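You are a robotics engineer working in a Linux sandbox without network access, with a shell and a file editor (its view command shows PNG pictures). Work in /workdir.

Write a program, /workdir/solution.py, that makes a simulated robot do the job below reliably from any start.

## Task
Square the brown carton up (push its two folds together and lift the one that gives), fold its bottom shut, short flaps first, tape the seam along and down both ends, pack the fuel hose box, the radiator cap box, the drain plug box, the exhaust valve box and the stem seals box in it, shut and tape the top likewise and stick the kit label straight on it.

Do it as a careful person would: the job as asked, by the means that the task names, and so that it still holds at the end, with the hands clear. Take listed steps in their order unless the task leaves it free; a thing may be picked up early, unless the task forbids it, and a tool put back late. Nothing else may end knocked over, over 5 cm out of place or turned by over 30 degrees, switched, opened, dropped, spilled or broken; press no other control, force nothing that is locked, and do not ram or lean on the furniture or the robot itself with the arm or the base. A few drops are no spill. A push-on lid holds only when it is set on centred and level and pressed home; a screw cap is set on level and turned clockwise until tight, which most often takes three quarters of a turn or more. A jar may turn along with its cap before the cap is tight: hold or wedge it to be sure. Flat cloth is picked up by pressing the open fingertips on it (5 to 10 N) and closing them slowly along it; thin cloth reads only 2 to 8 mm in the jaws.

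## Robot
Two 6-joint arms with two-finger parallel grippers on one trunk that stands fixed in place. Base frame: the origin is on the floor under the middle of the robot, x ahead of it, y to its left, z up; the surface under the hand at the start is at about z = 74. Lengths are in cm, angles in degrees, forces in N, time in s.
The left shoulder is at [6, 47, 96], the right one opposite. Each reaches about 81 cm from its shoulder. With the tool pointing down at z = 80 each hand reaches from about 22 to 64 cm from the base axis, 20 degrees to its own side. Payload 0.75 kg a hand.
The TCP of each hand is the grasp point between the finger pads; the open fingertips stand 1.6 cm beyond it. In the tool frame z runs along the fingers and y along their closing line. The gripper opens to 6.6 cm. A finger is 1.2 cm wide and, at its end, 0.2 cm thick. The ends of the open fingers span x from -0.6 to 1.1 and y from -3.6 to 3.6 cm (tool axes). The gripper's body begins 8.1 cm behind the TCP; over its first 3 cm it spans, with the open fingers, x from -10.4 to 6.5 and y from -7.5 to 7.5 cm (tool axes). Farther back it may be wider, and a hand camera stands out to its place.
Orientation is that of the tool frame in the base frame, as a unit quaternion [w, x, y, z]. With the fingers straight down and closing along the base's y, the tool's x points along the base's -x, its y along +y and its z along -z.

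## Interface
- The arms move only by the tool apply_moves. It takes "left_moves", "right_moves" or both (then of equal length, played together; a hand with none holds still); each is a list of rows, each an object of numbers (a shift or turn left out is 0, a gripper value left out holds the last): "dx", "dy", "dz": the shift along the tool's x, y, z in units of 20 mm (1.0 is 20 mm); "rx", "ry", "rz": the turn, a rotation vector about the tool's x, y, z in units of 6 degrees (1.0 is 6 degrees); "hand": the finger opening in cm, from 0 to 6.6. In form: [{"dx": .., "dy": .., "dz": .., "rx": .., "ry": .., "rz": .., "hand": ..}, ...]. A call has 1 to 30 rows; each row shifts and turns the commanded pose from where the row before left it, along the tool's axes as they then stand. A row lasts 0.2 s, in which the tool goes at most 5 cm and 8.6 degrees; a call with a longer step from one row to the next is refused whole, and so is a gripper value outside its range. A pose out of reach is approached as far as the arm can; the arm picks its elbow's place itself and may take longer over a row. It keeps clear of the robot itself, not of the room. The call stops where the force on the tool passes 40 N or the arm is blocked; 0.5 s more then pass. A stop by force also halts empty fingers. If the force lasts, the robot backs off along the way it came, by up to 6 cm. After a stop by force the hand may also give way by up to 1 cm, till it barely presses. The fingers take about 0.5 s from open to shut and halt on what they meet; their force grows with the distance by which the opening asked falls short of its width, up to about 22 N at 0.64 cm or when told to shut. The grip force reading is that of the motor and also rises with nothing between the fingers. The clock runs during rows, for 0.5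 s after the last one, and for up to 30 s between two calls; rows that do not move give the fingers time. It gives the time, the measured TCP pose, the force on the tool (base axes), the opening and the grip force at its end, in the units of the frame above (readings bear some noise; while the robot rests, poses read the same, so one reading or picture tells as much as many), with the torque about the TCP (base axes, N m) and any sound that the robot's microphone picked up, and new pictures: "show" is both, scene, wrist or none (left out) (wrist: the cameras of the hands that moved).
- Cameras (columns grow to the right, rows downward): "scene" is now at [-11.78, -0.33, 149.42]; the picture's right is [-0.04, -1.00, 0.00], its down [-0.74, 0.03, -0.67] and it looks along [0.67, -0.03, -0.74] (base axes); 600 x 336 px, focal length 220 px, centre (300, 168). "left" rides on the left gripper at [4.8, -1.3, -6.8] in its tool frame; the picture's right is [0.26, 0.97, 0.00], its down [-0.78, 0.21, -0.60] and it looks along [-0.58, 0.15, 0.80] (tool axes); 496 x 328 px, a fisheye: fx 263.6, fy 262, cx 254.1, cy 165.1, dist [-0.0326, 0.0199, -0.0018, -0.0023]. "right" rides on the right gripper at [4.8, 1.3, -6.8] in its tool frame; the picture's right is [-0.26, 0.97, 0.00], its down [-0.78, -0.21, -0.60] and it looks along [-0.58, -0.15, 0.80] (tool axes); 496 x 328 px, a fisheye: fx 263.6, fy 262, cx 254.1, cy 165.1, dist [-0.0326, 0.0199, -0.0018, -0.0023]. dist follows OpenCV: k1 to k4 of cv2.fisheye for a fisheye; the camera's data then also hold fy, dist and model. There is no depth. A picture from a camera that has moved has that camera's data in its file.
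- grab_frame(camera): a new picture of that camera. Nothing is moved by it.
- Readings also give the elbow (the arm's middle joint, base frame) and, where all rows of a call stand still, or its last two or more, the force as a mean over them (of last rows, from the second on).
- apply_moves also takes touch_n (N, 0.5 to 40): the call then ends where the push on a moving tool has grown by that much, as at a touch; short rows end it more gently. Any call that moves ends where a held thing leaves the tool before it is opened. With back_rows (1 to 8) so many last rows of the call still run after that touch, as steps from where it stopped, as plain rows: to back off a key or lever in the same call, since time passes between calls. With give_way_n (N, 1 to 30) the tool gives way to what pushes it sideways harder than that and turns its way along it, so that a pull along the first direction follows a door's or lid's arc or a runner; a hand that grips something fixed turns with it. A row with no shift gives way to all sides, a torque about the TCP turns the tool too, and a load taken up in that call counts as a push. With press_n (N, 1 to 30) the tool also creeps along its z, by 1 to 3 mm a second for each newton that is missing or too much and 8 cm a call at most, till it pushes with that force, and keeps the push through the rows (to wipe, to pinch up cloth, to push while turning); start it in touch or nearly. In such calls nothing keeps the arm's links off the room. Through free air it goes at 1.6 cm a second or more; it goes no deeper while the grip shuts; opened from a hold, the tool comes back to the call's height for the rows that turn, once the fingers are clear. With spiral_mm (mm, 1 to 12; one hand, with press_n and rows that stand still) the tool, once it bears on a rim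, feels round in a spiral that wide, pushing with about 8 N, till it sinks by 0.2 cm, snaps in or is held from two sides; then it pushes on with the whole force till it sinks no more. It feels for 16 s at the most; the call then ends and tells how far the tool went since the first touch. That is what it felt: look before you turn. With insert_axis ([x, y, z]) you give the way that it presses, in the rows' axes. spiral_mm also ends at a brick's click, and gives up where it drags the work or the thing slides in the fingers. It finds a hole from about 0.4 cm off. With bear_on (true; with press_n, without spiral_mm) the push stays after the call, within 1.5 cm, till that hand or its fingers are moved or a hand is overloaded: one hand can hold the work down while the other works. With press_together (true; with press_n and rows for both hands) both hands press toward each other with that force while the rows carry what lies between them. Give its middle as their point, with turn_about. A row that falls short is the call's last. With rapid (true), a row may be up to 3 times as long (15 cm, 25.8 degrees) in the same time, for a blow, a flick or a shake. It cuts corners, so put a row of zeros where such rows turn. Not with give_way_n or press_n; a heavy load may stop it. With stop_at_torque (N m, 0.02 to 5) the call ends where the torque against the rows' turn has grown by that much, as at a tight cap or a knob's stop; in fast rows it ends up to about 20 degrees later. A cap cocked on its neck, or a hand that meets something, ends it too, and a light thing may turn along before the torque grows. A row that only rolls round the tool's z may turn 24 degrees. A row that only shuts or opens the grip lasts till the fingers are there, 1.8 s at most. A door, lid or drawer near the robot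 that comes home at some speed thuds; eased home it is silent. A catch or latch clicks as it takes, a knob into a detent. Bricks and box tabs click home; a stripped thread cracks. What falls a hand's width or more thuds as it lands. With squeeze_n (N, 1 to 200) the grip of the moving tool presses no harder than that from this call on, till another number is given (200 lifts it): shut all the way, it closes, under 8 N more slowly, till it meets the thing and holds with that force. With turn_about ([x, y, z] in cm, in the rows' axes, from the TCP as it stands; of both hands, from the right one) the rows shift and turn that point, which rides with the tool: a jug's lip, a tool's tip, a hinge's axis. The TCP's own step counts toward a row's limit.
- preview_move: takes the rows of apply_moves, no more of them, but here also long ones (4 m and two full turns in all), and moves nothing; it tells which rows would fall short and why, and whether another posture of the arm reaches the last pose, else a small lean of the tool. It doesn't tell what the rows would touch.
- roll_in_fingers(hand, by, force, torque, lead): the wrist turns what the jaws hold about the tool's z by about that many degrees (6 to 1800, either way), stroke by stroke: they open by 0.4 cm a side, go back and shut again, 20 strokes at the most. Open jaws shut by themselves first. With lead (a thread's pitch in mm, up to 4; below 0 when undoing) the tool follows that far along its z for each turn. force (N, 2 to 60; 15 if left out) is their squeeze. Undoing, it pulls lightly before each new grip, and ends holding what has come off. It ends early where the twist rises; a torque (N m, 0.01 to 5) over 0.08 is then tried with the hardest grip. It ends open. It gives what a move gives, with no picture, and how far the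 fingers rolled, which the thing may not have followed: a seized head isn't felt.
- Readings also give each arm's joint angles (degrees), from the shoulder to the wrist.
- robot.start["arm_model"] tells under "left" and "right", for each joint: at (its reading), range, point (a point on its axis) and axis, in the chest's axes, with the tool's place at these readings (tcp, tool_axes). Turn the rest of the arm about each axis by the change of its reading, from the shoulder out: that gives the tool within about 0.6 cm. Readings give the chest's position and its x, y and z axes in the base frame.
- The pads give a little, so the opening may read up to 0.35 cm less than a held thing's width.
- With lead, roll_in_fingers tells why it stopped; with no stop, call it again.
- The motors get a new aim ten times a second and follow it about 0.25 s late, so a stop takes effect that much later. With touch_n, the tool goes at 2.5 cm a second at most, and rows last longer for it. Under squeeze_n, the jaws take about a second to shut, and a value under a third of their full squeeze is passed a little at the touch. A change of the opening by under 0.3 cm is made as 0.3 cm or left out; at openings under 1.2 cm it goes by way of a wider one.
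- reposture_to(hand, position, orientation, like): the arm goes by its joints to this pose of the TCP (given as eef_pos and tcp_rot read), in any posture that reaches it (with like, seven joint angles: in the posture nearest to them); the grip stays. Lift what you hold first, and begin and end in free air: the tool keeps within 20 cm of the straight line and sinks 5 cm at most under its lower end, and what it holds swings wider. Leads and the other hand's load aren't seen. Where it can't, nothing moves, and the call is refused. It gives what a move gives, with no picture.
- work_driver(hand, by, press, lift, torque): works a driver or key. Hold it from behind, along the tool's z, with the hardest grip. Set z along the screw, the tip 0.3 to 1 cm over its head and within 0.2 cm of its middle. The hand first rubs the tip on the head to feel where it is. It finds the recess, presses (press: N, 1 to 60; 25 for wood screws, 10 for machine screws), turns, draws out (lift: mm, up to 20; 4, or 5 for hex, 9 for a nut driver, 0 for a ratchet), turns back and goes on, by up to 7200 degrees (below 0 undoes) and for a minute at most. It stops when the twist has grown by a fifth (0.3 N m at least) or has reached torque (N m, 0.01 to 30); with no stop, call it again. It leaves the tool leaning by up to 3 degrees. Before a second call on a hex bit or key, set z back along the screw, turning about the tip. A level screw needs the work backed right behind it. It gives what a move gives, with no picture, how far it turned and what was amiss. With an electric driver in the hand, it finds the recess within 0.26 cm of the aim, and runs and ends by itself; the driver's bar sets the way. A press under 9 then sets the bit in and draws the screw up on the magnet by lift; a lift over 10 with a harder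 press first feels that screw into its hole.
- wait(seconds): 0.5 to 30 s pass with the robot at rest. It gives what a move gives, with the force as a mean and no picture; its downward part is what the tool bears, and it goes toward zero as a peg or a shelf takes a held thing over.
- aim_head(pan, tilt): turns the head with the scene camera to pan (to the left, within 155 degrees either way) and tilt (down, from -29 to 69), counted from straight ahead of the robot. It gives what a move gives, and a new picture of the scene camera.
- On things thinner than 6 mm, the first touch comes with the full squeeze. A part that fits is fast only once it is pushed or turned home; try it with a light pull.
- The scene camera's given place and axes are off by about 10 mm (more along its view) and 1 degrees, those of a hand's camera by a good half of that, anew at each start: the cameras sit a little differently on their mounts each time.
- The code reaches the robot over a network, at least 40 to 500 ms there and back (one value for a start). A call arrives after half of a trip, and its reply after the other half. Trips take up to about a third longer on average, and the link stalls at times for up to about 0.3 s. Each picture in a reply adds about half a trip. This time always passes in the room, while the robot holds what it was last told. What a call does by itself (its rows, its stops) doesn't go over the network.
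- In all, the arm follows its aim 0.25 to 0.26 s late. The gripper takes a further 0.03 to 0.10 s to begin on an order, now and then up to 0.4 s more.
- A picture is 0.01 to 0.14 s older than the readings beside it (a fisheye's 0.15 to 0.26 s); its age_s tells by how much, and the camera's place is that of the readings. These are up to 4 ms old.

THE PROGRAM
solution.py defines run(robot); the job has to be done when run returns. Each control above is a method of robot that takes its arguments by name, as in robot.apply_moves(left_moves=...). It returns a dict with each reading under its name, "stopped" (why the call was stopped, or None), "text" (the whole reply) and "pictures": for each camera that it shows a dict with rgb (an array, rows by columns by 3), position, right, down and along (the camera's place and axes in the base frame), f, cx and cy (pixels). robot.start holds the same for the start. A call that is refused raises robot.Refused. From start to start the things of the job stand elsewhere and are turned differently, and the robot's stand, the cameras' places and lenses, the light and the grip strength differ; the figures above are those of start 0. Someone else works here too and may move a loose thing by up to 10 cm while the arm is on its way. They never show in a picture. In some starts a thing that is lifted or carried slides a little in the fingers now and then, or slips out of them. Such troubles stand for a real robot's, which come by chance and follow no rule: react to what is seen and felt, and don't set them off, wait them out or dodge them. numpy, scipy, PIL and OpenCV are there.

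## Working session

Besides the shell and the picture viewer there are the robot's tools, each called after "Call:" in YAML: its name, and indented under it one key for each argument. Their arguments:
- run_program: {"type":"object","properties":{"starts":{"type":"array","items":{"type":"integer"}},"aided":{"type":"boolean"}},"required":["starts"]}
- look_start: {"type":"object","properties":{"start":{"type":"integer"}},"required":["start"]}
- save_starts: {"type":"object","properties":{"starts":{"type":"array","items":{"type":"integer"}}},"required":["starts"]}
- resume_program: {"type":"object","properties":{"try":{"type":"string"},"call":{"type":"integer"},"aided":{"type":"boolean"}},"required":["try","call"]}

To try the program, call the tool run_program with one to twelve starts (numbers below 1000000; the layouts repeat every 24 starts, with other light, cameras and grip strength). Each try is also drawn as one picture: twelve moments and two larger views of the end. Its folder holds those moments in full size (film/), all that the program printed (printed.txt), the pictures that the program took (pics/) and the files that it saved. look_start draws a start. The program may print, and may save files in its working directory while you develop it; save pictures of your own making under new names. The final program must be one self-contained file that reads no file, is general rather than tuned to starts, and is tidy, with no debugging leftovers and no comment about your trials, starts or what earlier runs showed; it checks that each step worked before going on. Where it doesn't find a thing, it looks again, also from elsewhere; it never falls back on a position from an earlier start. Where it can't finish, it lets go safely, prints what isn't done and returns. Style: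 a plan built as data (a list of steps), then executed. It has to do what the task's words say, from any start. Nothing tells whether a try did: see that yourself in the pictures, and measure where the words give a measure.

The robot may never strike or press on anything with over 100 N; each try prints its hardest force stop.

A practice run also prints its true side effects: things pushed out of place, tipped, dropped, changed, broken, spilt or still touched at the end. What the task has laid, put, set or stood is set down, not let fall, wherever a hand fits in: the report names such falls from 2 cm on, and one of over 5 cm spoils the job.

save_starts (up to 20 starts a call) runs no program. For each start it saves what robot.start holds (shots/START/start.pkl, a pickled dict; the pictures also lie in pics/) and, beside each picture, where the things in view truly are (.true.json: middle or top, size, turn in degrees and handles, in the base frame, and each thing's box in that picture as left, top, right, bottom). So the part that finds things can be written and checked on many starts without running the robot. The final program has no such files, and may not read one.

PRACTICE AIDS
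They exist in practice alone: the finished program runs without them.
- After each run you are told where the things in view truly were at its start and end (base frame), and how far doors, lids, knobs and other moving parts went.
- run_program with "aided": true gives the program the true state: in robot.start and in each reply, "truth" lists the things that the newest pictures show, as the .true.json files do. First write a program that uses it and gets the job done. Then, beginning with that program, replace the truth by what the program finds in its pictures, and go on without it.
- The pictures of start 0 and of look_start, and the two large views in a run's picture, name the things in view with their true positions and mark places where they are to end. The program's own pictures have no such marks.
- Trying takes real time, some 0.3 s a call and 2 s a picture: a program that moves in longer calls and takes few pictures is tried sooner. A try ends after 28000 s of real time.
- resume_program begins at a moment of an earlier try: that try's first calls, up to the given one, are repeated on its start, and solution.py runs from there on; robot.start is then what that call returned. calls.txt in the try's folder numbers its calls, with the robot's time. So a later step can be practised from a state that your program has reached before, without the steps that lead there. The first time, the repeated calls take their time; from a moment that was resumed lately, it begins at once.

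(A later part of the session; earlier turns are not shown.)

```bash
cd /workdir && cat src/steps.py
```

```text
# ---------------------------------------------------------------- the steps

BOXES = {'fuel hose box': (10, 4.5, 4), 'radiator cap box': (6.2, 5.5, 4), 'drain plug box': (9, 4.8, 2.6),
         'exhaust valve box': (10.5, 2.8, 2.8), 'stem seals box': (6, 4.5, 2.2)}
PACKING = {'drain plug box': (7.3, 0, 12), 'exhaust valve box': (-3.4, 0, -3), 'fuel hose box': (1.5, 0, 0),
           'radiator cap box': (7.5, 2.6, 6), 'stem seals box': (1.0, 4, 0)}
SIDE = {'left': 1, 'right': -1}
OPEN = 6.6
PARKED = {hand: Pose([22, 64 * s, 102], rot(Z, 30 * s) @ DOWN) for hand, s in SIDE.items()}
READY = {hand: Pose([32, 32 * s, 102], DOWN) for hand, s in SIDE.items()}
GAZES = [(0, 57), (20, 62), (-20, 52)]
LOOKOUTS = [(75, 40, 65, -30, 85, -5), (25, 25, 80, 30, 75, -90), (35, -5, 130, 25, 25, -100),
            (40, 0, 140, 125, 30, 10), (20, 30, 90, 65, 80, 45), (60, 10, 95, 0, 25, 130)]


def both(value):
    return dict.fromkeys(HANDS, value)


def leaning(toward, tilt, camera=-1):
    """The tool pointing down and `toward` a level direction, its camera under it (-1) or over it (1)."""
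    return frame(toward * sin(tilt) - Z * cos(tilt), x=camera * (toward * cos(tilt) + Z * sin(tilt)))


class Job:
    """The robot and what it knows about the things on the table."""

    def __init__(self, robot):
        self.rig = Rig(robot)
        self.eyes = Eyes(self.rig)
        self.carton, self.boxes, self.gun, self.label = None, dict.fromkeys(BOXES), None, None
        self.site = self.bench = self.hold = self.taken_at = None
        self.outcomes = []

    def search(self, what, look):
        """What look() finds with the head, which turns elsewhere if need be."""
        for pan, tilt in GAZES:
            if (pan, tilt) != GAZES[0]:
                self.rig.robot.aim_head(pan=pan, tilt=tilt)
            found = look()
            if (pan, tilt) != GAZES[0]:
                self.rig.robot.aim_head(pan=GAZES[0][0], tilt=GAZES[0][1])
            if found:
                return found
        raise Trouble(f'{what} is not to be seen')

    def see_boxes(self):
        self.boxes = self.search('a box', lambda: self.eyes.boxes(list(self.boxes)))

    def see_gun(self):
        self.gun = self.search('the tape gun', self.eyes.gun)

    def see_label(self):
        self.label = self.search('the label', self.eyes.label)

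    def see_carton(self):
        """Looks for the carton in the foreseen outcomes of its last handling, and as it was before."""
        guesses, self.outcomes = self.outcomes + [self.carton], []
        self.carton = self.eyes.carton(guesses)
        return self.carton

    def approach(self, poses, **options):
        """Brings the hands to poses(carton), anew whenever the carton is then seen elsewhere."""
        for _ in range(3):
            before = self.carton.pose
            self.rig.move(poses(self.carton), **options)
            shift, turn = self.see_carton().pose.gap(before)
            if shift < 1.5 and turn < 6:
                break
        return self.carton


def survey(job):
    rig, eyes = job.rig, job.eyes
    rig.robot.aim_head(pan=0, tilt=57)
    for hand in HANDS:
        rig.anchor(hand, READY[hand])
    rig.move(PARKED, speed=22, grip=both(OPEN))
    shots = [('scene', None, eyes.view())]
    for hand in HANDS:
        rig.move({hand: READY[hand]}, speed=22)
        for q in LOOKOUTS:
            rig.move({hand: swing(hand, rig.aim[hand], pose_for(hand, q))}, speed=22, spin=40, rest=2)
            shots.append((hand, rig.joints(hand), eyes.view(hand)))
        rig.move({hand: swing(hand, rig.aim[hand], READY[hand]) + [PARKED[hand]]}, speed=22, spin=40)
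    job.carton = eyes.calibrate(shots)
    rig.rebase()
    job.see_boxes()
    job.see_gun()
    job.see_label()
    job.site = Pose([44, max(job.gun.p[1] + 30, job.label.p[1] + 39, -2), TABLE])
    job.bench = Pose([36, max(job.gun.p[1] + 18, job.label.p[1] + 22, -5), TABLE], rot(Z, 142))


def level(pose):
    return Pose(pose.p * (1, 1, 0), rot(Z, heading(pose.R[:, 0])))


def footing(carton):
    """The level frame on the table under the carton, its y toward the left wall."""
    return Pose([*carton.pose.p[:2], TABLE], rot(Z, heading(carton.pose.R[:, 0]) - 90))


def outside(points, pose, size):
    """How far the nearest of the points lies outside a block (negative inside)."""
    beyond = np.abs(pose.inv() @ points) - np.asarray(size) / 2
    return (np.linalg.norm(np.maximum(beyond, 0), axis=-1) + np.minimum(beyond.max(-1), 0)).min()


def rim(name):
    """Points around a box, just over its foot."""
    length, width, height = BOXES[name]
    return np.array([(x * length / 2, y * width / 2, 1 - height / 2) for x in np.linspace(-1, 1, 5) for y in (-1, 0, 1)])


FINGERS = np.array([(x * (0.85 + 0.36 * up), y * (3.6 + 0.45 * up), TIP - up)
                    for up in (0, 1.5, 3, 4.5) for x in (-1, 0, 1) for y in (-1, 1)])


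def box_grip(job, name):
    """The handiest way to take a box with the left hand, in the box's axes, and how awkward it is."""
    box, (length, width, height) = job.boxes[name], BOXES[name]
    best = np.inf, None
    for flip, shift, tilt, lean, skew in product((0, 180), (0, -length / 5, length / 5), (0, 15, -15, 30, -30, 45, -45),
                                                 (0, 4 * height, -4 * height), (0, 10, -10, 20, -20)):
        cost = abs(shift) / 2 + abs(tilt) / 10 + abs(lean) / 2 + abs(skew) / (OPEN - width)
        if cost < best[0]:
            grip = tip_at([shift, 0, max(-0.4, height / 2 - 2.2)], rot(Z, flip + skew) @ rot(X, lean) @ rot(Y, tilt) @ DOWN)
            q = joints_for('left', box @ grip)
            if joint_room(q) > 5:
                room = min([outside(box @ grip @ FINGERS, job.boxes[other], BOXES[other]) for other in job.boxes if other != name] + [1.2])
                best = min(best, (cost + 8 * (1.2 - room) + abs(q[5]) / 400, grip), key=lambda option: option[0])
    return best


def take_box(job, name):
    """Lifts a box off the table; returns the grip on it."""
    rig = job.rig
    for _ in range(8):
        cost, grip = box_grip(job, name)
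        if cost > 3 and stretch(job.boxes[name]) > 58:
            draw_near(job, name)
        elif hover(job, name, job.boxes[name] @ grip):
            at = job.boxes[name] @ grip
            rig.move({'left': at.back(3.5)}, speed=8)
            rig.move({'left': at}, speed=5)
            rig.grip({'left': 0}, squeeze_n=10)
            job.taken_at = at
            rig.move({'left': at + 6 * Z}, speed=10)
            if abs(rig.opening('left') - BOXES[name][1]) < 0.5:
                straight = frame(grip.R[:, 2] * vec(1, 0, 1), y=Y * np.sign(grip.R[1, 1]))
                return Pose(straight @ grip.R.T @ grip.p, straight)
            set_box_down(job, at + 0.5 * Z)
            look_for_boxes(job)
    raise Trouble(f'the {name} could not be picked up')


def set_box_down(job, at):
    rig = job.rig
    rig.move({'left': swing('left', rig.aim['left'], at + 8 * Z) + [at + 3 * Z]})
    rig.lower('left', at, 1)
    job.taken_at = None
    rig.grip({'left': OPEN})


def hover(job, name, pose):
    """Looks at a box with the left hand's camera, from behind a pose; tells whether it is where it was taken to be."""
    rig, planned = job.rig, job.boxes[name]
    rig.move({'left': swing('left', rig.aim['left'], pose @ Pose([3, 0, -6]) + 3 * Z)}, grip={'left': OPEN})
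    seen = job.eyes.box(name, planned)
    if seen:
        job.boxes[name] = seen
    else:
        look_for_boxes(job)
    return seen and np.less(seen.gap(planned), (2, 15)).all()


def draw_near(job, name):
    """Drags a box that stands too far off to be gripped toward the left arm, under the fingertips."""
    rig, box = job.rig, job.boxes[name]
    others = [(job.boxes[other], BOXES[other]) for other in job.boxes if other != name] + [(footing(job.carton), (28, 41, 8))]

    def ease(way):
        swept = np.vstack([box @ rim(name) + share * way for share in np.linspace(0.1, 1, 10)])
        return min([outside(swept, *other) for other in others] + [2]) - np.linalg.norm(way) / 10
    ways = [length * rot(Z, turn) @ X for length in range(3, 34, 2) for turn in range(60, 220, 10)]
    way = max((way for way in ways if stretch(box + way) < 56), key=ease)
    finger = tip_at(BOXES[name][2] / 2 * Z - BOXES[name][1] / 6 * unit(way), leaning(unit((box.p - SHOULDER['left']) * (1, 1, 0)), 25))
    if hover(job, name, within_reach('left', finger + box.p)):
        at = within_reach('left', finger + job.boxes[name].p)
        rig.move({'left': at + 2 * Z}, grip={'left': 1.5})
        depth = rig.press(lambda depth: {'left': at + -depth * Z}, 0.3, 1.5, 0.6)
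        rig.move({'left': at + (way - depth * Z)}, speed=6)
        look_for_boxes(job)


def stretch(pose):
    return np.hypot(*(pose.p - SHOULDER['left'])[:2])


def free_spot(job, name, grip, border):
    """The nearest place left of the border where a box can stand apart from the others."""
    spots = [Pose([x, y, TABLE + BOXES[name][2] / 2], rot(Z, yaw))
             for x in range(28, 62, 2) for y in range(34, 72, 2) for yaw in (0, 90, 180, 270)]
    spots.sort(key=lambda spot: -spot.p[1] + 0.3 * spot.p[0] + spot.gap(job.boxes[name])[1] / 30)
    for apart in (4.5, 3.5, 2.5):
        for spot in spots:
            edge = spot @ rim(name)
            if (edge[:, 1].min() > border and job.eyes.on_table(edge).min() > 1.5 + BOXES[name][2] and stretch(spot) < 56
                    and all(outside(edge, job.boxes[other], BOXES[other]) > apart for other in job.boxes if other != name)
                    and joint_room(joints_for('left', spot @ grip)) > 15):
                return spot
    raise Trouble(f'there is no room on the table for the {name}')


def make_room(job):
    rig = job.rig
    border = max(job.site.p[1] + 27, 33)
    for _ in range(12):
        cost = {name: box_grip(job, name)[0] for name in job.boxes}
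        astray = [name for name, box in job.boxes.items()
                  if (box @ rim(name))[:, 1].min() < border - 1.5 or stretch(box) > 58 or cost[name] > 3]
        if not astray:
            return rig.move(READY, speed=22)
        name = min(astray, key=cost.get)
        grip = take_box(job, name)
        set_box_down(job, free_spot(job, name, grip, border) @ grip)
        look_for_boxes(job)
    raise Trouble('the boxes are still in the way')


def slide_flat(job):
    rig = job.rig
    for _ in range(4):
        shift, turn = footing(job.see_carton()).gap(job.site)
        if shift < 3 and turn < 8 or job.carton.square > 17:
            return
        here = footing(job.approach(lambda carton: on_flat(footing(carton), 9), grip=both(OPEN)))
        depth = rig.press(lambda depth: on_flat(here, -depth), 0.5, 2.5, 0.7)
        job.outcomes = [job.carton.carried(job.site @ here.inv())]
        rig.move(on_flat(job.site, -depth), speed=6, spin=15)
        rig.move(on_flat(job.site, 12))
    raise Trouble('the flat carton does not slide')


def lying(ground, square):
    """The carton on its front wall, opened this far from lying flat around `ground`."""
    return Carton(ground @ Pose([0, WIDTH / 2 * (1 - cos(square)), WIDTH / 2 * sin(square) + CARD], frame(X, x=Y)), square)


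def break_open(job):
    """Pushes the flat carton's two folds together and lifts the right one."""
    rig = job.rig
    for tilt in (36, 42, 30, 38):
        if job.see_carton().square > 17:
            return
        ground = footing(job.approach(lambda carton: at_folds(footing(carton) + 9 * Z, tilt, 0, -2),
                                      grip={'left': OPEN, 'right': 3.5}, squeeze_n=200))
        hands = partial(at_folds, ground, tilt)
        job.outcomes, push = [lying(ground, 60), lying(ground, 29)], -2.0
        rig.move(hands(0, push), speed=8)
        for _ in range(4):
            strain = (rig.lag('left') - rig.lag('right')) @ ground.R[:, 1]
            if strain < 1.7:
                push += 2.6 - 1.1 * strain
                rig.move(hands(0, push), speed=4)
        rig.move(through([hands(angle, push - ease) for angle, ease in [(5, 0), (10, 0), (18, 0.5), (30, 1.3), (45, 1.8), (60, 2)]]), speed=4)
        opened = job.see_carton().square > 30
        job.outcomes = [lying(ground, 29), lying(ground, 2)]
        if opened:
            rig.move(through([hands(angle, push - 2.3) for angle in (75, 88, 98)]), speed=5)
        back = (85, 70, 55, 40, 25, 20) if opened else (40, 20, 5)
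        rig.move(through([hands(angle, push - 3.5) for angle in back] + [hands(back[-1], -3)]), speed=10)
        rig.move({hand: [rig.aim[hand] + vec(0, s, 9), READY[hand]] for hand, s in SIDE.items()})
    raise Trouble('the flat carton does not open')


def flap_grips(top, angle, skew=0.0):
    """The hands' poses that hold both upper short flaps at this angle, the walls `skew` off square."""
    grips = {}
    for hand, s in SIDE.items():
        lean = 0 if hand == 'left' else (heading(top.R[:, 0]) % 360 - 90) / 3
        wall = top @ Pose(on_flap(hand, 'short', 0, 0, 0), rot(Z, skew) @ rot(Y, -s * angle))
        grips[hand] = wall @ Pose([0, 0, 7.2], rot(X, -lean) @ frame(-Z, x=Y))
    return grips


def through(stages):
    return {hand: [stage[hand] for stage in stages] for hand in stages[0]}


def stand_up(job):
    """Lifts the lying carton by its upper bottom flap and sets it down on its top flaps."""
    rig = job.rig
    if job.carton.stands:
        return
    carton = job.approach(lambda carton: {'left': swing('left', rig.aim['left'], on_back_flap(back_hinge(carton), 0, 38) + vec(-2.4, 0, 8))},
                          grip={'left': OPEN})
    hinge, ground = back_hinge(carton), footing(carton)
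    rig.move({'left': [on_back_flap(hinge, 0, 38) + vec(x, 0, 1.2) for x in (-2.4, 1.2)]}, speed=8)
    rig.move({'left': on_back_flap(hinge, 0, 0).turned(ground.R[:, 1], 17, ground @ ((FLAP + DECK) * X))}, speed=8)
    rig.grip({'left': 0}, squeeze_n=200)
    require(holds_card(rig, 'left'), 'the bottom flap was missed')
    job.outcomes = [Carton(Pose([36, 1, 87.6], frame(-Z, x=Y)), 47)]
    rig.move({'left': [on_back_flap(Pose([x, -1, TABLE + z]), rise, rise)
                       for x, z, rise in [(39, 22.5, 30), (40, 24, 60), (42, 21.5, 82), (42, 18.8, 90)]]}, speed=8, spin=25)
    rig.grip({'left': OPEN})
    rig.move({'left': [rig.aim['left'] + vec(0, 6, 5.5), READY['left'] + 6 * Z]})
    require(job.see_carton().stands, 'the carton does not stand')


def true_up(job):
    rig, over = job.rig, 43
    for _ in range(4):
        top = take_short_flaps(job)
        job.outcomes = [Carton(job.carton.pose)]
        rig.move(through([flap_grips(top, -8, skew) for skew in (0, over / 2, over, over / 2, 0)]), spin=20)
        let_go_of_flaps(rig)
        skew = job.see_carton().square - 90
        if abs(skew) < 4:
            return
        over = 43 - skew if skew < 0 else -25
    raise Trouble('the carton does not stay square')


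OUTWARD = {('left', 'short'): X, ('right', 'short'): -X, ('left', 'long'): -Y, ('right', 'long'): Y}
< truncated lines 329-493 >
...uble('the tape does not stick')


def tape_seam(job):
    """Rolls the gun up the far wall, along the seam and down the near wall, while the left hand holds the carton."""
    rig, top = job.rig, deck(job.carton)

    def carry(*stages):
        rig.move({'right': [rolling(top, (x, 0, z), lean) @ job.hold for x, z, lean in stages]}, speed=7, spin=25)

    def brace(way):
        rig.move({'left': rig.aim['left'] + top.R @ way}, speed=4)
    sight_gun(job)
    carry((-17, 2, -15), (-16, -3, -25))
    brace(-X)
    stroke(job, [(-ROLLER_AT_WALL, 0, z) for z in (-4.8, -0.8)], X, -33, 1.7, 3)
    carry((-14, 3, -20))
    brace(X)
    stroke(job, [(x, 0, ROLLER) for x in (-11, -3, 11)], -Z, 8, 1.7, 12)
    carry((14.5, 3, 15), (15, 3, 55))
    sight_gun(job)
    brace(X)
    stroke(job, [(ROLLER_AT_WALL, 0, z) for z in (-1, -4.9)], -X, 55, 1.1, 3)
    carry((18, -3, 35), (24, 1, 20), (22, 10, 0))
    rig.move({'right': rolling(top, (-5, 0, 8), 0) @ job.hold + -14 * Y})
    sight_gun(job)
    brace(-X)
    rig.move({'left': [rig.aim['left'] + 6 * Z, READY['left']]})


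def lay_gun_down(job):
    rig = job.rig
    grip = job.gun @ Pose(job.hold.p, gun_grip(55).R)
    rig.move({'right': swing('right', rig.aim['right'], grip + 20 * Z) + [grip + 8 * Z]}, speed=12, spin=25)
    rig.lower('right', grip, 0.5)
    rig.load['right'] = 0
    rig.grip({'right': OPEN})
    rig.move({'right': [grip.back(8)] + swing('right', grip.back(10) + 8 * Z, PARKED['right'])})
    job.see_gun()
    rig.move({'right': READY['right']}, speed=22)


def is_taped(job):
    """Whether tape runs along the whole upper seam and down both ends."""
    rig, top = job.rig, deck(job.see_carton())
    if min(job.carton.upper('long')) < 70 or min(job.eyes.taped('scene', top, *ends) for ends in ((-11, 11), (14.5, 16.5))) < 0.8:
        return False
    rig.move({'right': swing('right', rig.aim['right'], top @ Pose([-21, 9, 6], rot(Z, -30) @ DOWN))}, rest=2)
    share = job.eyes.taped('right', top, -16.5, -14.5)
    rig.move({'right': swing('right', rig.aim['right'], READY['right'])})
    return share > 0.8


def check_tape(job):
    require(is_taped(job), 'the tape does not run along the whole seam and down both ends')


REST_HEIGHTS = (13.62, 8.85, 5.2)
ROLL_GRIPS = (tip_at([12.2, -5.4, -14.4], leaning(Y, 65)), tip_at([12.2, -10, -6], leaning(Y, 72)))


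def quarters(carton):
    """By how many quarter turns the carton is off standing bottom up."""
    return round(1 + carton.pose.R[2, 2])


def roll_over(job, quarter):
    """Rolls the carton a quarter turn to the right by a short top flap; a finger first pushes the long one aside."""
    rig, grip = job.rig, ROLL_GRIPS[quarter]
    if quarters(job.carton) > quarter:
        return
    rig.move({'left': swing('left', rig.aim['left'], deck(job.carton) @ (grip + vec(0, -14, 14)))}, grip={'left': 4})
    here = deck(job.approach(lambda carton: {'left': deck(carton) @ (grip + vec(0, -10, 3))}))
    if quarter == 0:
        steady = here @ tip_at([5, 6.5, 0], leaning(-Y, 30))
        rig.move({'right': [steady + 9 * Z, steady + 3 * Z]}, grip={'right': OPEN})
        rig.press(lambda depth: {'right': steady + -depth * Z}, 1, 3, 1.8)
    rig.move({'left': [here @ (grip + -5 * Y), here @ grip]}, speed=5)
    rig.grip({'left': 0}, squeeze_n=200)
    rig.move({'right': [rig.aim['right'] + 8 * Z, READY['right']]})
    require(holds_card(rig, 'left'), 'the top flap was missed')
    way = []
    for angle in range(0, 91, 10):
        pose = here.toward(job.bench, angle / 90) @ Pose(R=rot(X, -angle))
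        pose.p[2] = TABLE + REST_HEIGHTS[quarter] * cos(angle) + REST_HEIGHTS[quarter + 1] * sin(angle)
        way.append(pose @ Pose(DECK * Z) @ grip)
    job.outcomes = [job.carton.carried(way[-1] @ (here @ grip).inv())]
    job.outcomes[0].flaps['back', 'top'] = 18
    rig.move({'left': [pose + Z for pose in way] + way[-1:]}, speed=8, spin=25)
    rig.grip({'left': 4})
    rig.move({'left': [way[-1].back(8), way[-1].back(8) + 14 * Y]})
    require(quarters(job.see_carton()) > quarter, 'the carton did not roll over')


def spreading(hand, kind, angle, off):
    """The open jaws astride a flap, the inner finger this far off its inner face."""
    out = OUTWARD[hand, kind]
    R = rot(X, -15) @ frame(-Z, x=Y) if kind == 'short' else frame(-Z - 0.25 * out, x=X)
    return tip_at(on_flap(hand, kind, angle, 6.3, -off) + OPEN / 2 * R[:, 1] * np.sign(R[:, 1] @ out), R)


def spread_flaps(job, kind):
    rig = job.rig
    for last in (-70, -85, None):
        first = max(job.carton.upper(kind))
        if first < -17:
            return
        require(last, f'the {kind} flaps do not stay spread')
        top = deck(job.approach(lambda carton: {hand: deck(carton) @ spreading(hand, kind, first, 2.5) + 7 * Z for hand in HANDS}, grip=both(OPEN)))
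        job.outcomes = [job.carton.folded(dict.fromkeys(PAIRS[kind], -29))]
        rig.move({hand: [top @ spreading(hand, kind, first, 2.5)] + [top @ spreading(hand, kind, angle, 0) for angle in np.linspace(first, last, 4)]
                  for hand in HANDS}, speed=8)
        rig.move({hand: [top @ spreading(hand, kind, -30, 2), top @ spreading(hand, kind, -10, 2) + 7 * Z, READY[hand]] for hand in HANDS})
        job.see_carton()


def pack(job, name):
    rig = job.rig
    if name not in job.boxes:
        return
    x, floor, lean = PACKING[name]
    _, width, height = BOXES[name]
    grip = take_box(job, name)
    rig.move({'left': rig.aim['left'] + 14 * Z})
    top = deck(job.see_carton())
    place = top @ Pose([x, 1, floor + height / 2 - 9.5], rot(Z, 90 * np.sign(grip.R[0, 0])))
    at = (place.turned(top.R[:, 1], -lean) + width / 2 * sin(abs(lean)) * Z) @ grip
    over = at + (top.p[2] + 15 - at.p[2]) * Z
    rig.move({'left': swing('left', rig.aim['left'], over)})
    rig.move({'left': at + 3 * Z}, speed=10)
    rig.lower('left', at, 1)
    require(abs(rig.opening('left') - width) < 0.6, f'the {name} slipped out of the hand')
    job.taken_at = None
    rig.grip({'left': min(OPEN, width + 1)})
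    rig.move({'left': [at.back(4), over]}, speed=10)
    rig.grip({'left': OPEN})
    require(job.eyes.box(name, place, True), f'the {name} is not seen in the carton')
    del job.boxes[name]
    rig.move({'left': swing('left', over, READY['left'])})


LABEL_SPOT = Pose([0, 4.4, 0], rot(Z, 90))


def label_grip(pitch):
    """The hand on the label's free end; the label's axes: origin in its middle, y away from that end."""
    return tip_at([0, -4.1, 0], rot(X, -pitch) @ rot(Z, 15) @ frame(Y, x=-X))


def take_label(job):
    rig = job.rig
    rig.move({'right': PARKED['right']}, speed=22, grip={'right': OPEN})
    job.see_label()
    rig.anchor('right', within_reach('right', job.label @ (label_grip(20) + vec(0, -4, 12))), np.zeros(6))
    rig.move({'right': job.label @ (label_grip(36) + vec(0, -4, 3))}, speed=6)
    label = job.eyes.near_label(job.label)
    require(label, 'the label is not seen on its feeder')
    rig.grip({'right': 3.5})
    rig.move({'right': [label @ (label_grip(36) + vec(0, back, 1.2)) for back in (-4, -0.5)]}, speed=4)
    rig.grip({'right': 0}, squeeze_n=200)
    rig.move({'right': label @ (label_grip(15) + vec(0, 2, 14))}, speed=5)


def lay_label(job):
    rig = job.rig
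    aim = spot = deck(job.see_carton()) @ LABEL_SPOT
    way = [rig.aim['right'].toward(spot @ (label_grip(25) + 11 * Z), share) for share in np.linspace(0, 1, 7)]
    rig.move({'right': way})
    for _ in range(3):
        rig.move({'right': aim @ (label_grip(25) + 3.5 * Z)}, speed=4)
        seen = job.eyes.laid_label(spot @ Pose(1.8 * Z, rot(X, -17)))
        require(seen, 'the label is not in the hand')
        if np.less(level(seen).gap(level(spot)), (1.2, 3)).all():
            break
        aim = level(spot) @ level(seen).inv() @ aim
        rig.move({'right': aim @ (label_grip(25) + 7 * Z)}, speed=6)
    rig.move({'right': aim @ (label_grip(25) + 3.5 * Z)}, speed=4)
    rig.grip({'right': 1.5})
    rig.move({'right': rig.aim['right'] + -4 * spot.R[:, 1]}, speed=3)
    rig.move({'right': way[::-1]})
    rig.anchor('right', READY['right'])


def see_laid_label(job):
    """The label on the carton, and where it should be."""
    spot = deck(job.see_carton()) @ LABEL_SPOT
    return job.search('the label', lambda: job.eyes.laid_label(spot)), spot


def press_label(job):
    rig = job.rig
    label, _ = see_laid_label(job)
    for y in (0, -3.8, 3.8):
        at = tip_at(label @ (y * Y), deck(job.carton).R @ frame(-Z, x=X))
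        rig.move({'right': at + 3 * Z}, grip={'right': 3.5})
        rig.press(lambda depth: {'right': at + -depth * Z}, 1, 3, 1.2)
        rig.move({'right': at + 3 * Z})
    rig.move({'right': [rig.aim['right'] + 5 * Z, READY['right']]})
    require(Pose.gap(*see_laid_label(job))[1] < 6, 'the label is askew')


def look_for_boxes(job):
    rig = job.rig
    above = rig.aim['left'] + max(0, 90 - rig.aim['left'].p[2]) * Z
    rig.move({'left': [above] + swing('left', above, PARKED['left'])}, speed=22, grip={'left': OPEN})
    job.see_boxes()


def on_flat(ground, height):
    return {hand: ground @ tip_at([0, 14 * s, height + 1.35 - 0.15 * s], leaning(-s * Y, 18)) for hand, s in SIDE.items()}


def at_folds(ground, tilt, angle, push):
    """The left hand stopping one fold of the flat carton, the right one pushing the other, raised to this angle."""
    lean, height = (np.interp(angle, (20, 55, 88), stages) for stages in ((10, 25, 49), (0.15, 0.8, 1.8)))
    fold = vec(0, push - 3.5 - WIDTH * cos(angle), WIDTH * sin(angle) + np.interp(angle, (0, 50, 80), (0.45, 0, -1.2)))
    return {'left': ground @ tip_at([0, 21.6, height], leaning(-Y, lean)),
            'right': ground @ tip_at(fold, leaning(Y, np.interp(angle, (60, 95), (tilt, 48))))}


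def on_back_flap(hinge, rise, pitch):
    return hinge @ Pose(6.8 * vec(-cos(rise), 0, sin(rise)), frame(rot(Y, pitch) @ rot(Z, -35) @ X, x=Y))


def back_hinge(carton):
    return Pose(carton.pose @ carton.flap('back', 'bottom')[0], footing(carton).R) @ Pose([0, 4.5, -0.2])


def holds_card(rig, hand):
    return 0.1 < rig.opening(hand) < 0.8


def push_long_flaps(job, hands, x):
    rig = job.rig
    first = min(job.carton.upper('long'))
    top = deck(job.carton) @ Pose(x * X)
    start = {hand: folding_long(hand, first, 4.5) for hand in hands}
    corner = {hand: top @ (start[hand] + (19 * SIDE[hand] - x) * X) for hand in hands}
    rig.move({hand: [corner[hand], top @ start[hand]] for hand in hands}, grip=dict.fromkeys(hands, 3))
    job.outcomes = [job.carton.folded({job.carton.long_wall(hand): 90 for hand in hands})]
    rig.move({hand: [top @ folding_long(hand, angle) for angle in np.linspace(first, 90, 8)] for hand in hands}, speed=8)
    rig.press(lambda depth: {hand: top @ folding_long(hand, 90, -depth) for hand in hands}, 1, 3, 2)
    job.see_carton()


def fold_long_top_flaps(job):
    """The boxes leave no room to crease the left short flap, so it is held till the first long flap covers it."""
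    rig, top = job.rig, deck(job.carton)
    if max(job.carton.upper('long')) > 35:
        return push_long_flaps(job, HANDS, 2)
    rig.move({'left': [top @ holding_short(*at) for at in [(-1, 8), (4, 6), (4.5, 0.5), (4.5, -2.2)]]}, speed=8)
    job.carton = job.carton.folded({'left': 92})
    push_long_flaps(job, ['right'], 3)
    rig.move({'left': [top @ holding_short(*at) for at in [(4.5, 2), (-6, 4)]]})
    push_long_flaps(job, ['left'], 2)


def hold_seam(job):
    rig, top = job.rig, deck(job.carton)
    rig.move({'left': [top @ folding_long('left', angle, 2) for angle in (90, 65, 40)] + [top @ astride_seam(-2.5, 8)]}, grip={'left': OPEN})
    rig.move({'left': [top @ astride_seam(*at) for at in [(-1.8, 4.5), (-0.4, 2.5), (0, 0.5)]]}, speed=6)
    rig.press(lambda depth: {'left': top @ astride_seam(0, -depth)}, 1, 3, 2.4)
    rig.move({'right': [rig.aim['right'] + vec(0, -12, 10), READY['right']]})
    require(min(job.see_carton().upper('long')) > 70, 'the long flaps are not held shut')


def holds_gun(rig):
    return 1.6 < rig.opening('right') < 3.2


def withdraw(job):
    """After a trouble: puts down what the hands hold, takes them clear and looks at the carton anew."""
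    rig = job.rig
    rig.rebase()
    if rig.load['right'] and holds_gun(rig):
        away = unit((rig.aim['right'].p - job.carton.pose.p) * (1, 1, 0))
        rig.move({'right': [rig.aim['right'] + (2 * away + 10 * Z), rolling(deck(job.carton), (-5, 0, 8), 0) @ job.hold + -14 * Y]}, speed=6)
        lay_gun_down(job)
    if job.taken_at and 1.5 < rig.opening('left') < 6:
        above = rig.aim['left'] + max(0, 98 - rig.aim['left'].p[2]) * Z
        rig.move({'left': above}, speed=8)
        set_box_down(job, job.taken_at)
    rig.load['right'], job.taken_at = 0, None
    rig.grip({hand: min(OPEN, rig.opening(hand) + 2) for hand in HANDS})
    clear = {hand: rig.aim[hand].back(5) + np.clip(102 - rig.aim[hand].back(5).p[2], 0, 10) * Z for hand in HANDS}
    rig.move(clear, speed=8)
    for hand in HANDS:
        if rig.joints(hand)[4] < 0:
            rig.anchor(hand, READY[hand])
        rig.move({hand: swing(hand, rig.aim[hand], READY[hand])})
    if job.carton:
        job.see_carton()


Part = namedtuple('Part', 'name steps done', defaults=[None])
TAPING = [(hold_seam,), (take_gun,), (tape_seam,), (lay_gun_down,), (check_tape,)]
PLAN = [Part('look over the table', [(survey,)]),
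        Part('open the flat carton', [(make_room,), (slide_flat,), (break_open,)]),
        Part('square the carton up', [(stand_up,), (true_up,)]),
        Part('shut and tape its bottom', [(turn_for_taping,), (fold_short_flaps, HANDS), (push_long_flaps, HANDS, 0), *TAPING], is_taped),
        Part('turn it over', [(roll_over, 0), (roll_over, 1), (spread_flaps, 'long'), (spread_flaps, 'short')]),
        *[Part(f'pack the {name}', [(pack, name)]) for name in PACKING],
        Part('shut and tape its top', [(turn_for_taping,), (fold_short_flaps, ['right']), (fold_long_top_flaps,), *TAPING], is_taped),
        Part('lay the label on it', [(take_label,), (lay_label,)]),
        Part('press the label on', [(press_label,)])]
ATTEMPTS = 5


def carry_out(job, part):
    """Runs the steps of one part of the plan, from the first again after a trouble; tells whether it got done."""
    for attempt in range(ATTEMPTS + 1):
        try:
            if attempt:
                withdraw(job)
                if part.done and part.done(job):
                    return True
            if attempt < ATTEMPTS:
                for action, *args in part.steps:
                    action(job, *args)
                return True
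        except (Trouble, job.rig.robot.Refused) as trouble:
            print(f'Trouble trying to {part.name}: {trouble}.')
    return False


def run(robot):
    job = Job(robot)
    for number, part in enumerate(PLAN):
        if not carry_out(job, part):
            return print(f'Not done: {"; ".join(part.name for part in PLAN[number:])}.')
    print('The job is done.')
```

```bash
cd /workdir && sed -n 327,495p src/steps.py
```

```text
OUTWARD = {('left', 'short'): X, ('right', 'short'): -X, ('left', 'long'): -Y, ('right', 'long'): Y}


def deck(carton):
    """The level frame between the upper long hinges of the standing carton, its x toward the left hand's end."""
    return Pose(carton.pose.p + HINGE_HEIGHT['front'] * Z, rot(Z, 120 + wrap(heading(carton.pose.R[:, 0]) - 120, 180)))


def on_flap(hand, kind, angle, radius, off=0.5):
    """The point, in the deck's axes, this far from a flap's hinge and off its outer face."""
    out = OUTWARD[hand, kind]
    hinge = out * (LENGTH + CARD) / 2 - CARD * Z if kind == 'short' else out * (WIDTH + CARD) / 2
    return hinge + radius * (Z * cos(angle) - out * sin(angle)) + off * (out * cos(angle) + Z * sin(angle))


def folding_short(hand, angle, off=0.3):
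    """The open jaws astride a short wall, the inner finger on its flap."""
    tilt, radius = (np.interp(angle, (-30, 20, 60, 120), stages) for stages in ((38, 35, 30, 12), (7, 6, 5, 4.6)))
    R = rot(Z, 90 + 90 * SIDE[hand]) @ rot(X, -15) @ rot(Y, -tilt) @ frame(-Z, x=Y)
    return tip_at(on_flap(hand, 'short', angle, radius, off) + SIDE[hand] * Y - R[:, 1] * OPEN / 2, R)


def fold_short_flaps(job, creasing):
    """Folds both in; the `creasing` hands pinch theirs against the wall, so that it stays down."""
    rig = job.rig
    first = min(job.carton.upper('short'))
    if first > 45 or max(job.carton.upper('long')) > 35:
        return
    rig.move({hand: deck(job.carton) @ folding_short(hand, first, 4) + 6 * Z for hand in HANDS}, grip=both(OPEN))
    top = deck(job.approach(lambda carton: {hand: deck(carton) @ folding_short(hand, first, 4) for hand in HANDS}))
    job.outcomes = [job.carton.folded({wall: 100 if wall in creasing else 57 for wall in HANDS})]
    rig.move({hand: [top @ folding_short(hand, angle) for angle in np.linspace(first, 105, 8)] for hand in HANDS}, speed=8)
    rig.move({hand: [top @ folding_short(hand, 125), top @ tip_at([SIDE[hand] * (LENGTH / 2 - 0.7), SIDE[hand], -4.2], folding_short(hand, 125).R)]
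              for hand in creasing}, speed=6)
    rig.grip(dict.fromkeys(creasing, 1.3), squeeze_n=200)
    rig.grip(dict.fromkeys(creasing, OPEN))
    rig.move({hand: [top @ folding_short(hand, angle, 2) for angle in (90, 60, 30)] + [top @ folding_short(hand, 0, 5)] for hand in HANDS})
    require(min(job.see_carton().upper('short')) > 35, 'the short flaps do not stay folded')


def take_short_flaps(job):
    """Grips both upper short flaps; returns the deck."""
    rig = job.rig

    def grips(carton, back=0):
        poses = flap_grips(deck(carton), min(-8, np.mean(carton.upper('short'))), carton.pose.R[2, 2] * (90 - carton.square))
        return {hand: pose.back(back) for hand, pose in poses.items()}
    rig.move({hand: pose + 8 * SIDE[hand] * Y for hand, pose in grips(job.carton, 6).items()}, grip=both(OPEN))
    rig.move(grips(job.approach(lambda carton: grips(carton, 6))), speed=10)
    rig.grip(both(0), squeeze_n=200)
    require(all(holds_card(rig, hand) for hand in HANDS), 'the short flaps were missed')
    return deck(job.carton)


def let_go_of_flaps(rig):
    rig.grip(both(OPEN))
    rig.move({hand: rig.aim[hand].back(6) for hand in HANDS})


def turn_for_taping(job):
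    rig = job.rig
    shift, turn = (job.bench + (deck(job.see_carton()).p[2] - TABLE) * Z).gap(deck(job.carton))
    if shift < 1.5 and turn < 4 or max(job.carton.upper('short')) > 20:
        return
    here = take_short_flaps(job)
    there = job.bench + (here.p[2] - TABLE) * Z
    job.outcomes = [job.carton.carried(there @ here.inv())]
    rig.move(through([flap_grips(here.toward(there, share), -12) for share in np.linspace(0, 1, 7)]), speed=8, spin=25)
    let_go_of_flaps(rig)
    shift, turn = deck(job.see_carton()).gap(there)
    require(shift < 4 and turn < 15, 'the carton did not follow the hands')


def folding_long(hand, angle, off=0.5):
    tilt, roll, radius = (np.interp(angle, (-30, 10, 50), stages) for stages in ((46, 42, 42), (32, 24, 18), (7, 6.6, 6)))
    return tip_at(on_flap(hand, 'long', angle, radius, off), rot(Y, 18 if hand == 'left' else -roll) @ leaning(-OUTWARD[hand, 'long'], tilt))


def astride_seam(y, z):
    return tip_at([6.5, y, z], leaning(-X, 42))


def holding_short(inside, z):
    """The left hand's lower finger lying flat on its short flap, this far in from the wall."""
    R = rot(Y, 60) @ frame(-Z, x=-Y)
    return tip_at(vec(LENGTH / 2 - inside, -4.3, z) + R[:, 1] * OPEN / 2, R)


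ROLLER = 1.4
ROLLER_AT_WALL = LENGTH / 2 + 0.2 + ROLLER


def gun_grip(pitch):
    """The hand on the tape gun's handle; the gun's axes: origin in the roller, y to the handle, z along the roller."""
    return Pose([3.3, 18.3, 0], frame([0, -cos(pitch), -sin(pitch)], x=[0, -sin(pitch), cos(pitch)]))


def rolling(top, point, lean):
    """The gun along the seam, leaning ahead, its roller at this point in the deck's axes."""
    return top @ Pose(point, frame(Y, y=[sin(lean), 0, cos(lean)]))


def take_gun(job):
    rig = job.rig
    for _ in range(4):
        rig.move({'right': swing('right', rig.aim['right'], (job.gun @ gun_grip(55)).back(10) + 8 * Z)
                  + [(job.gun @ gun_grip(55)).back(7)]}, grip={'right': OPEN})
        seen = job.eyes.near_gun(job.gun)
        if seen and seen.gap(job.gun)[0] < 4:
            job.gun, grip = seen, seen @ gun_grip(55)
            rig.move({'right': [grip.back(5), grip]}, speed=6)
            rig.grip({'right': 0}, squeeze_n=200)
            rig.load['right'] = 1
            rig.move({'right': grip + 20 * Z}, speed=5)
            if holds_gun(rig):
                job.hold = gun_grip(46)
                return rig.move({'right': swing('right', rig.aim['right'], rolling(deck(job.carton), (-18, 0, 4), -10) @ job.hold)}, spin=25)
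            rig.load['right'] = 0
        rig.move({'right': swing('right', rig.aim['right'] + 5 * Z, PARKED['right'])}, grip={'right': OPEN})
        job.see_gun()
    raise Trouble('the tape gun could not be picked up')


def sight_gun(job):
    require(holds_gun(job.rig), 'the tape gun slipped out of the hand')
    job.hold = job.eyes.held_gun(job.hold)


def step_aside(job):
    """Moves the left hand off the seam, to hold the carton by one flap."""
    rig, top = job.rig, deck(job.carton)
    aside = tip_at([0, -6, 0], leaning(Y, 45))
    if rig.aim['left'].gap(top @ aside)[1] > 20:
        rig.move({'left': [top @ astride_seam(0, 4), top @ astride_seam(-9, 4), top @ (aside + vec(3, -5, 4)), top @ aside + 3 * Z]},
                 speed=10, grip={'left': 3})
        rig.press(lambda depth: {'left': top @ aside + -depth * Z}, 1, 3, 2.4)


def stroke(job, way, inward, lean, strain, pieces):
    """Rolls the gun along a way in the deck's axes; each piece of tape that sticks is heard to rip off the roll."""
    rig, top, drift = job.rig, deck(job.carton), np.zeros(3)
    along = unit(np.subtract(way[-1], way[0]))

    def gun(point, depth):
        return {'right': rolling(top, point + depth * inward - drift, lean) @ job.hold}
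    for aside, harder in [(0, 1), (0, 1.25), (0.7, 1.25), (-0.7, 1.25)]:
        rig.move(gun(way[0], -2), speed=5, spin=25)
        sight_gun(job)
        for _ in range(3):
            rig.move(gun(way[0], -1.2), speed=5, spin=25)
            depth = rig.press(partial(gun, way[0]), 1, 4, strain * harder)
            miss = top.inv() @ (rig.pose('right') @ job.eyes.held_gun(job.hold).inv()).p - way[0] - aside * Y
            if abs(miss @ Y) < 0.8 and abs(miss @ along) < 1:
                break
            rig.move(gun(way[0], -1.2), speed=5)
            drift += miss - inward * (miss @ inward)
        heard, drift = '', drift + miss - inward * (miss @ inward)
        for point in way[1:]:
            if point[0] > 0:
                step_aside(job)
            rig.move(gun(point, depth), speed=1.6)
            heard += rig.heard
        rig.move(gun(way[-1], -1.5), speed=5)
        if heard.count('rip') >= pieces - 1:
            return
    raise Trouble('the tape does not stick')
```

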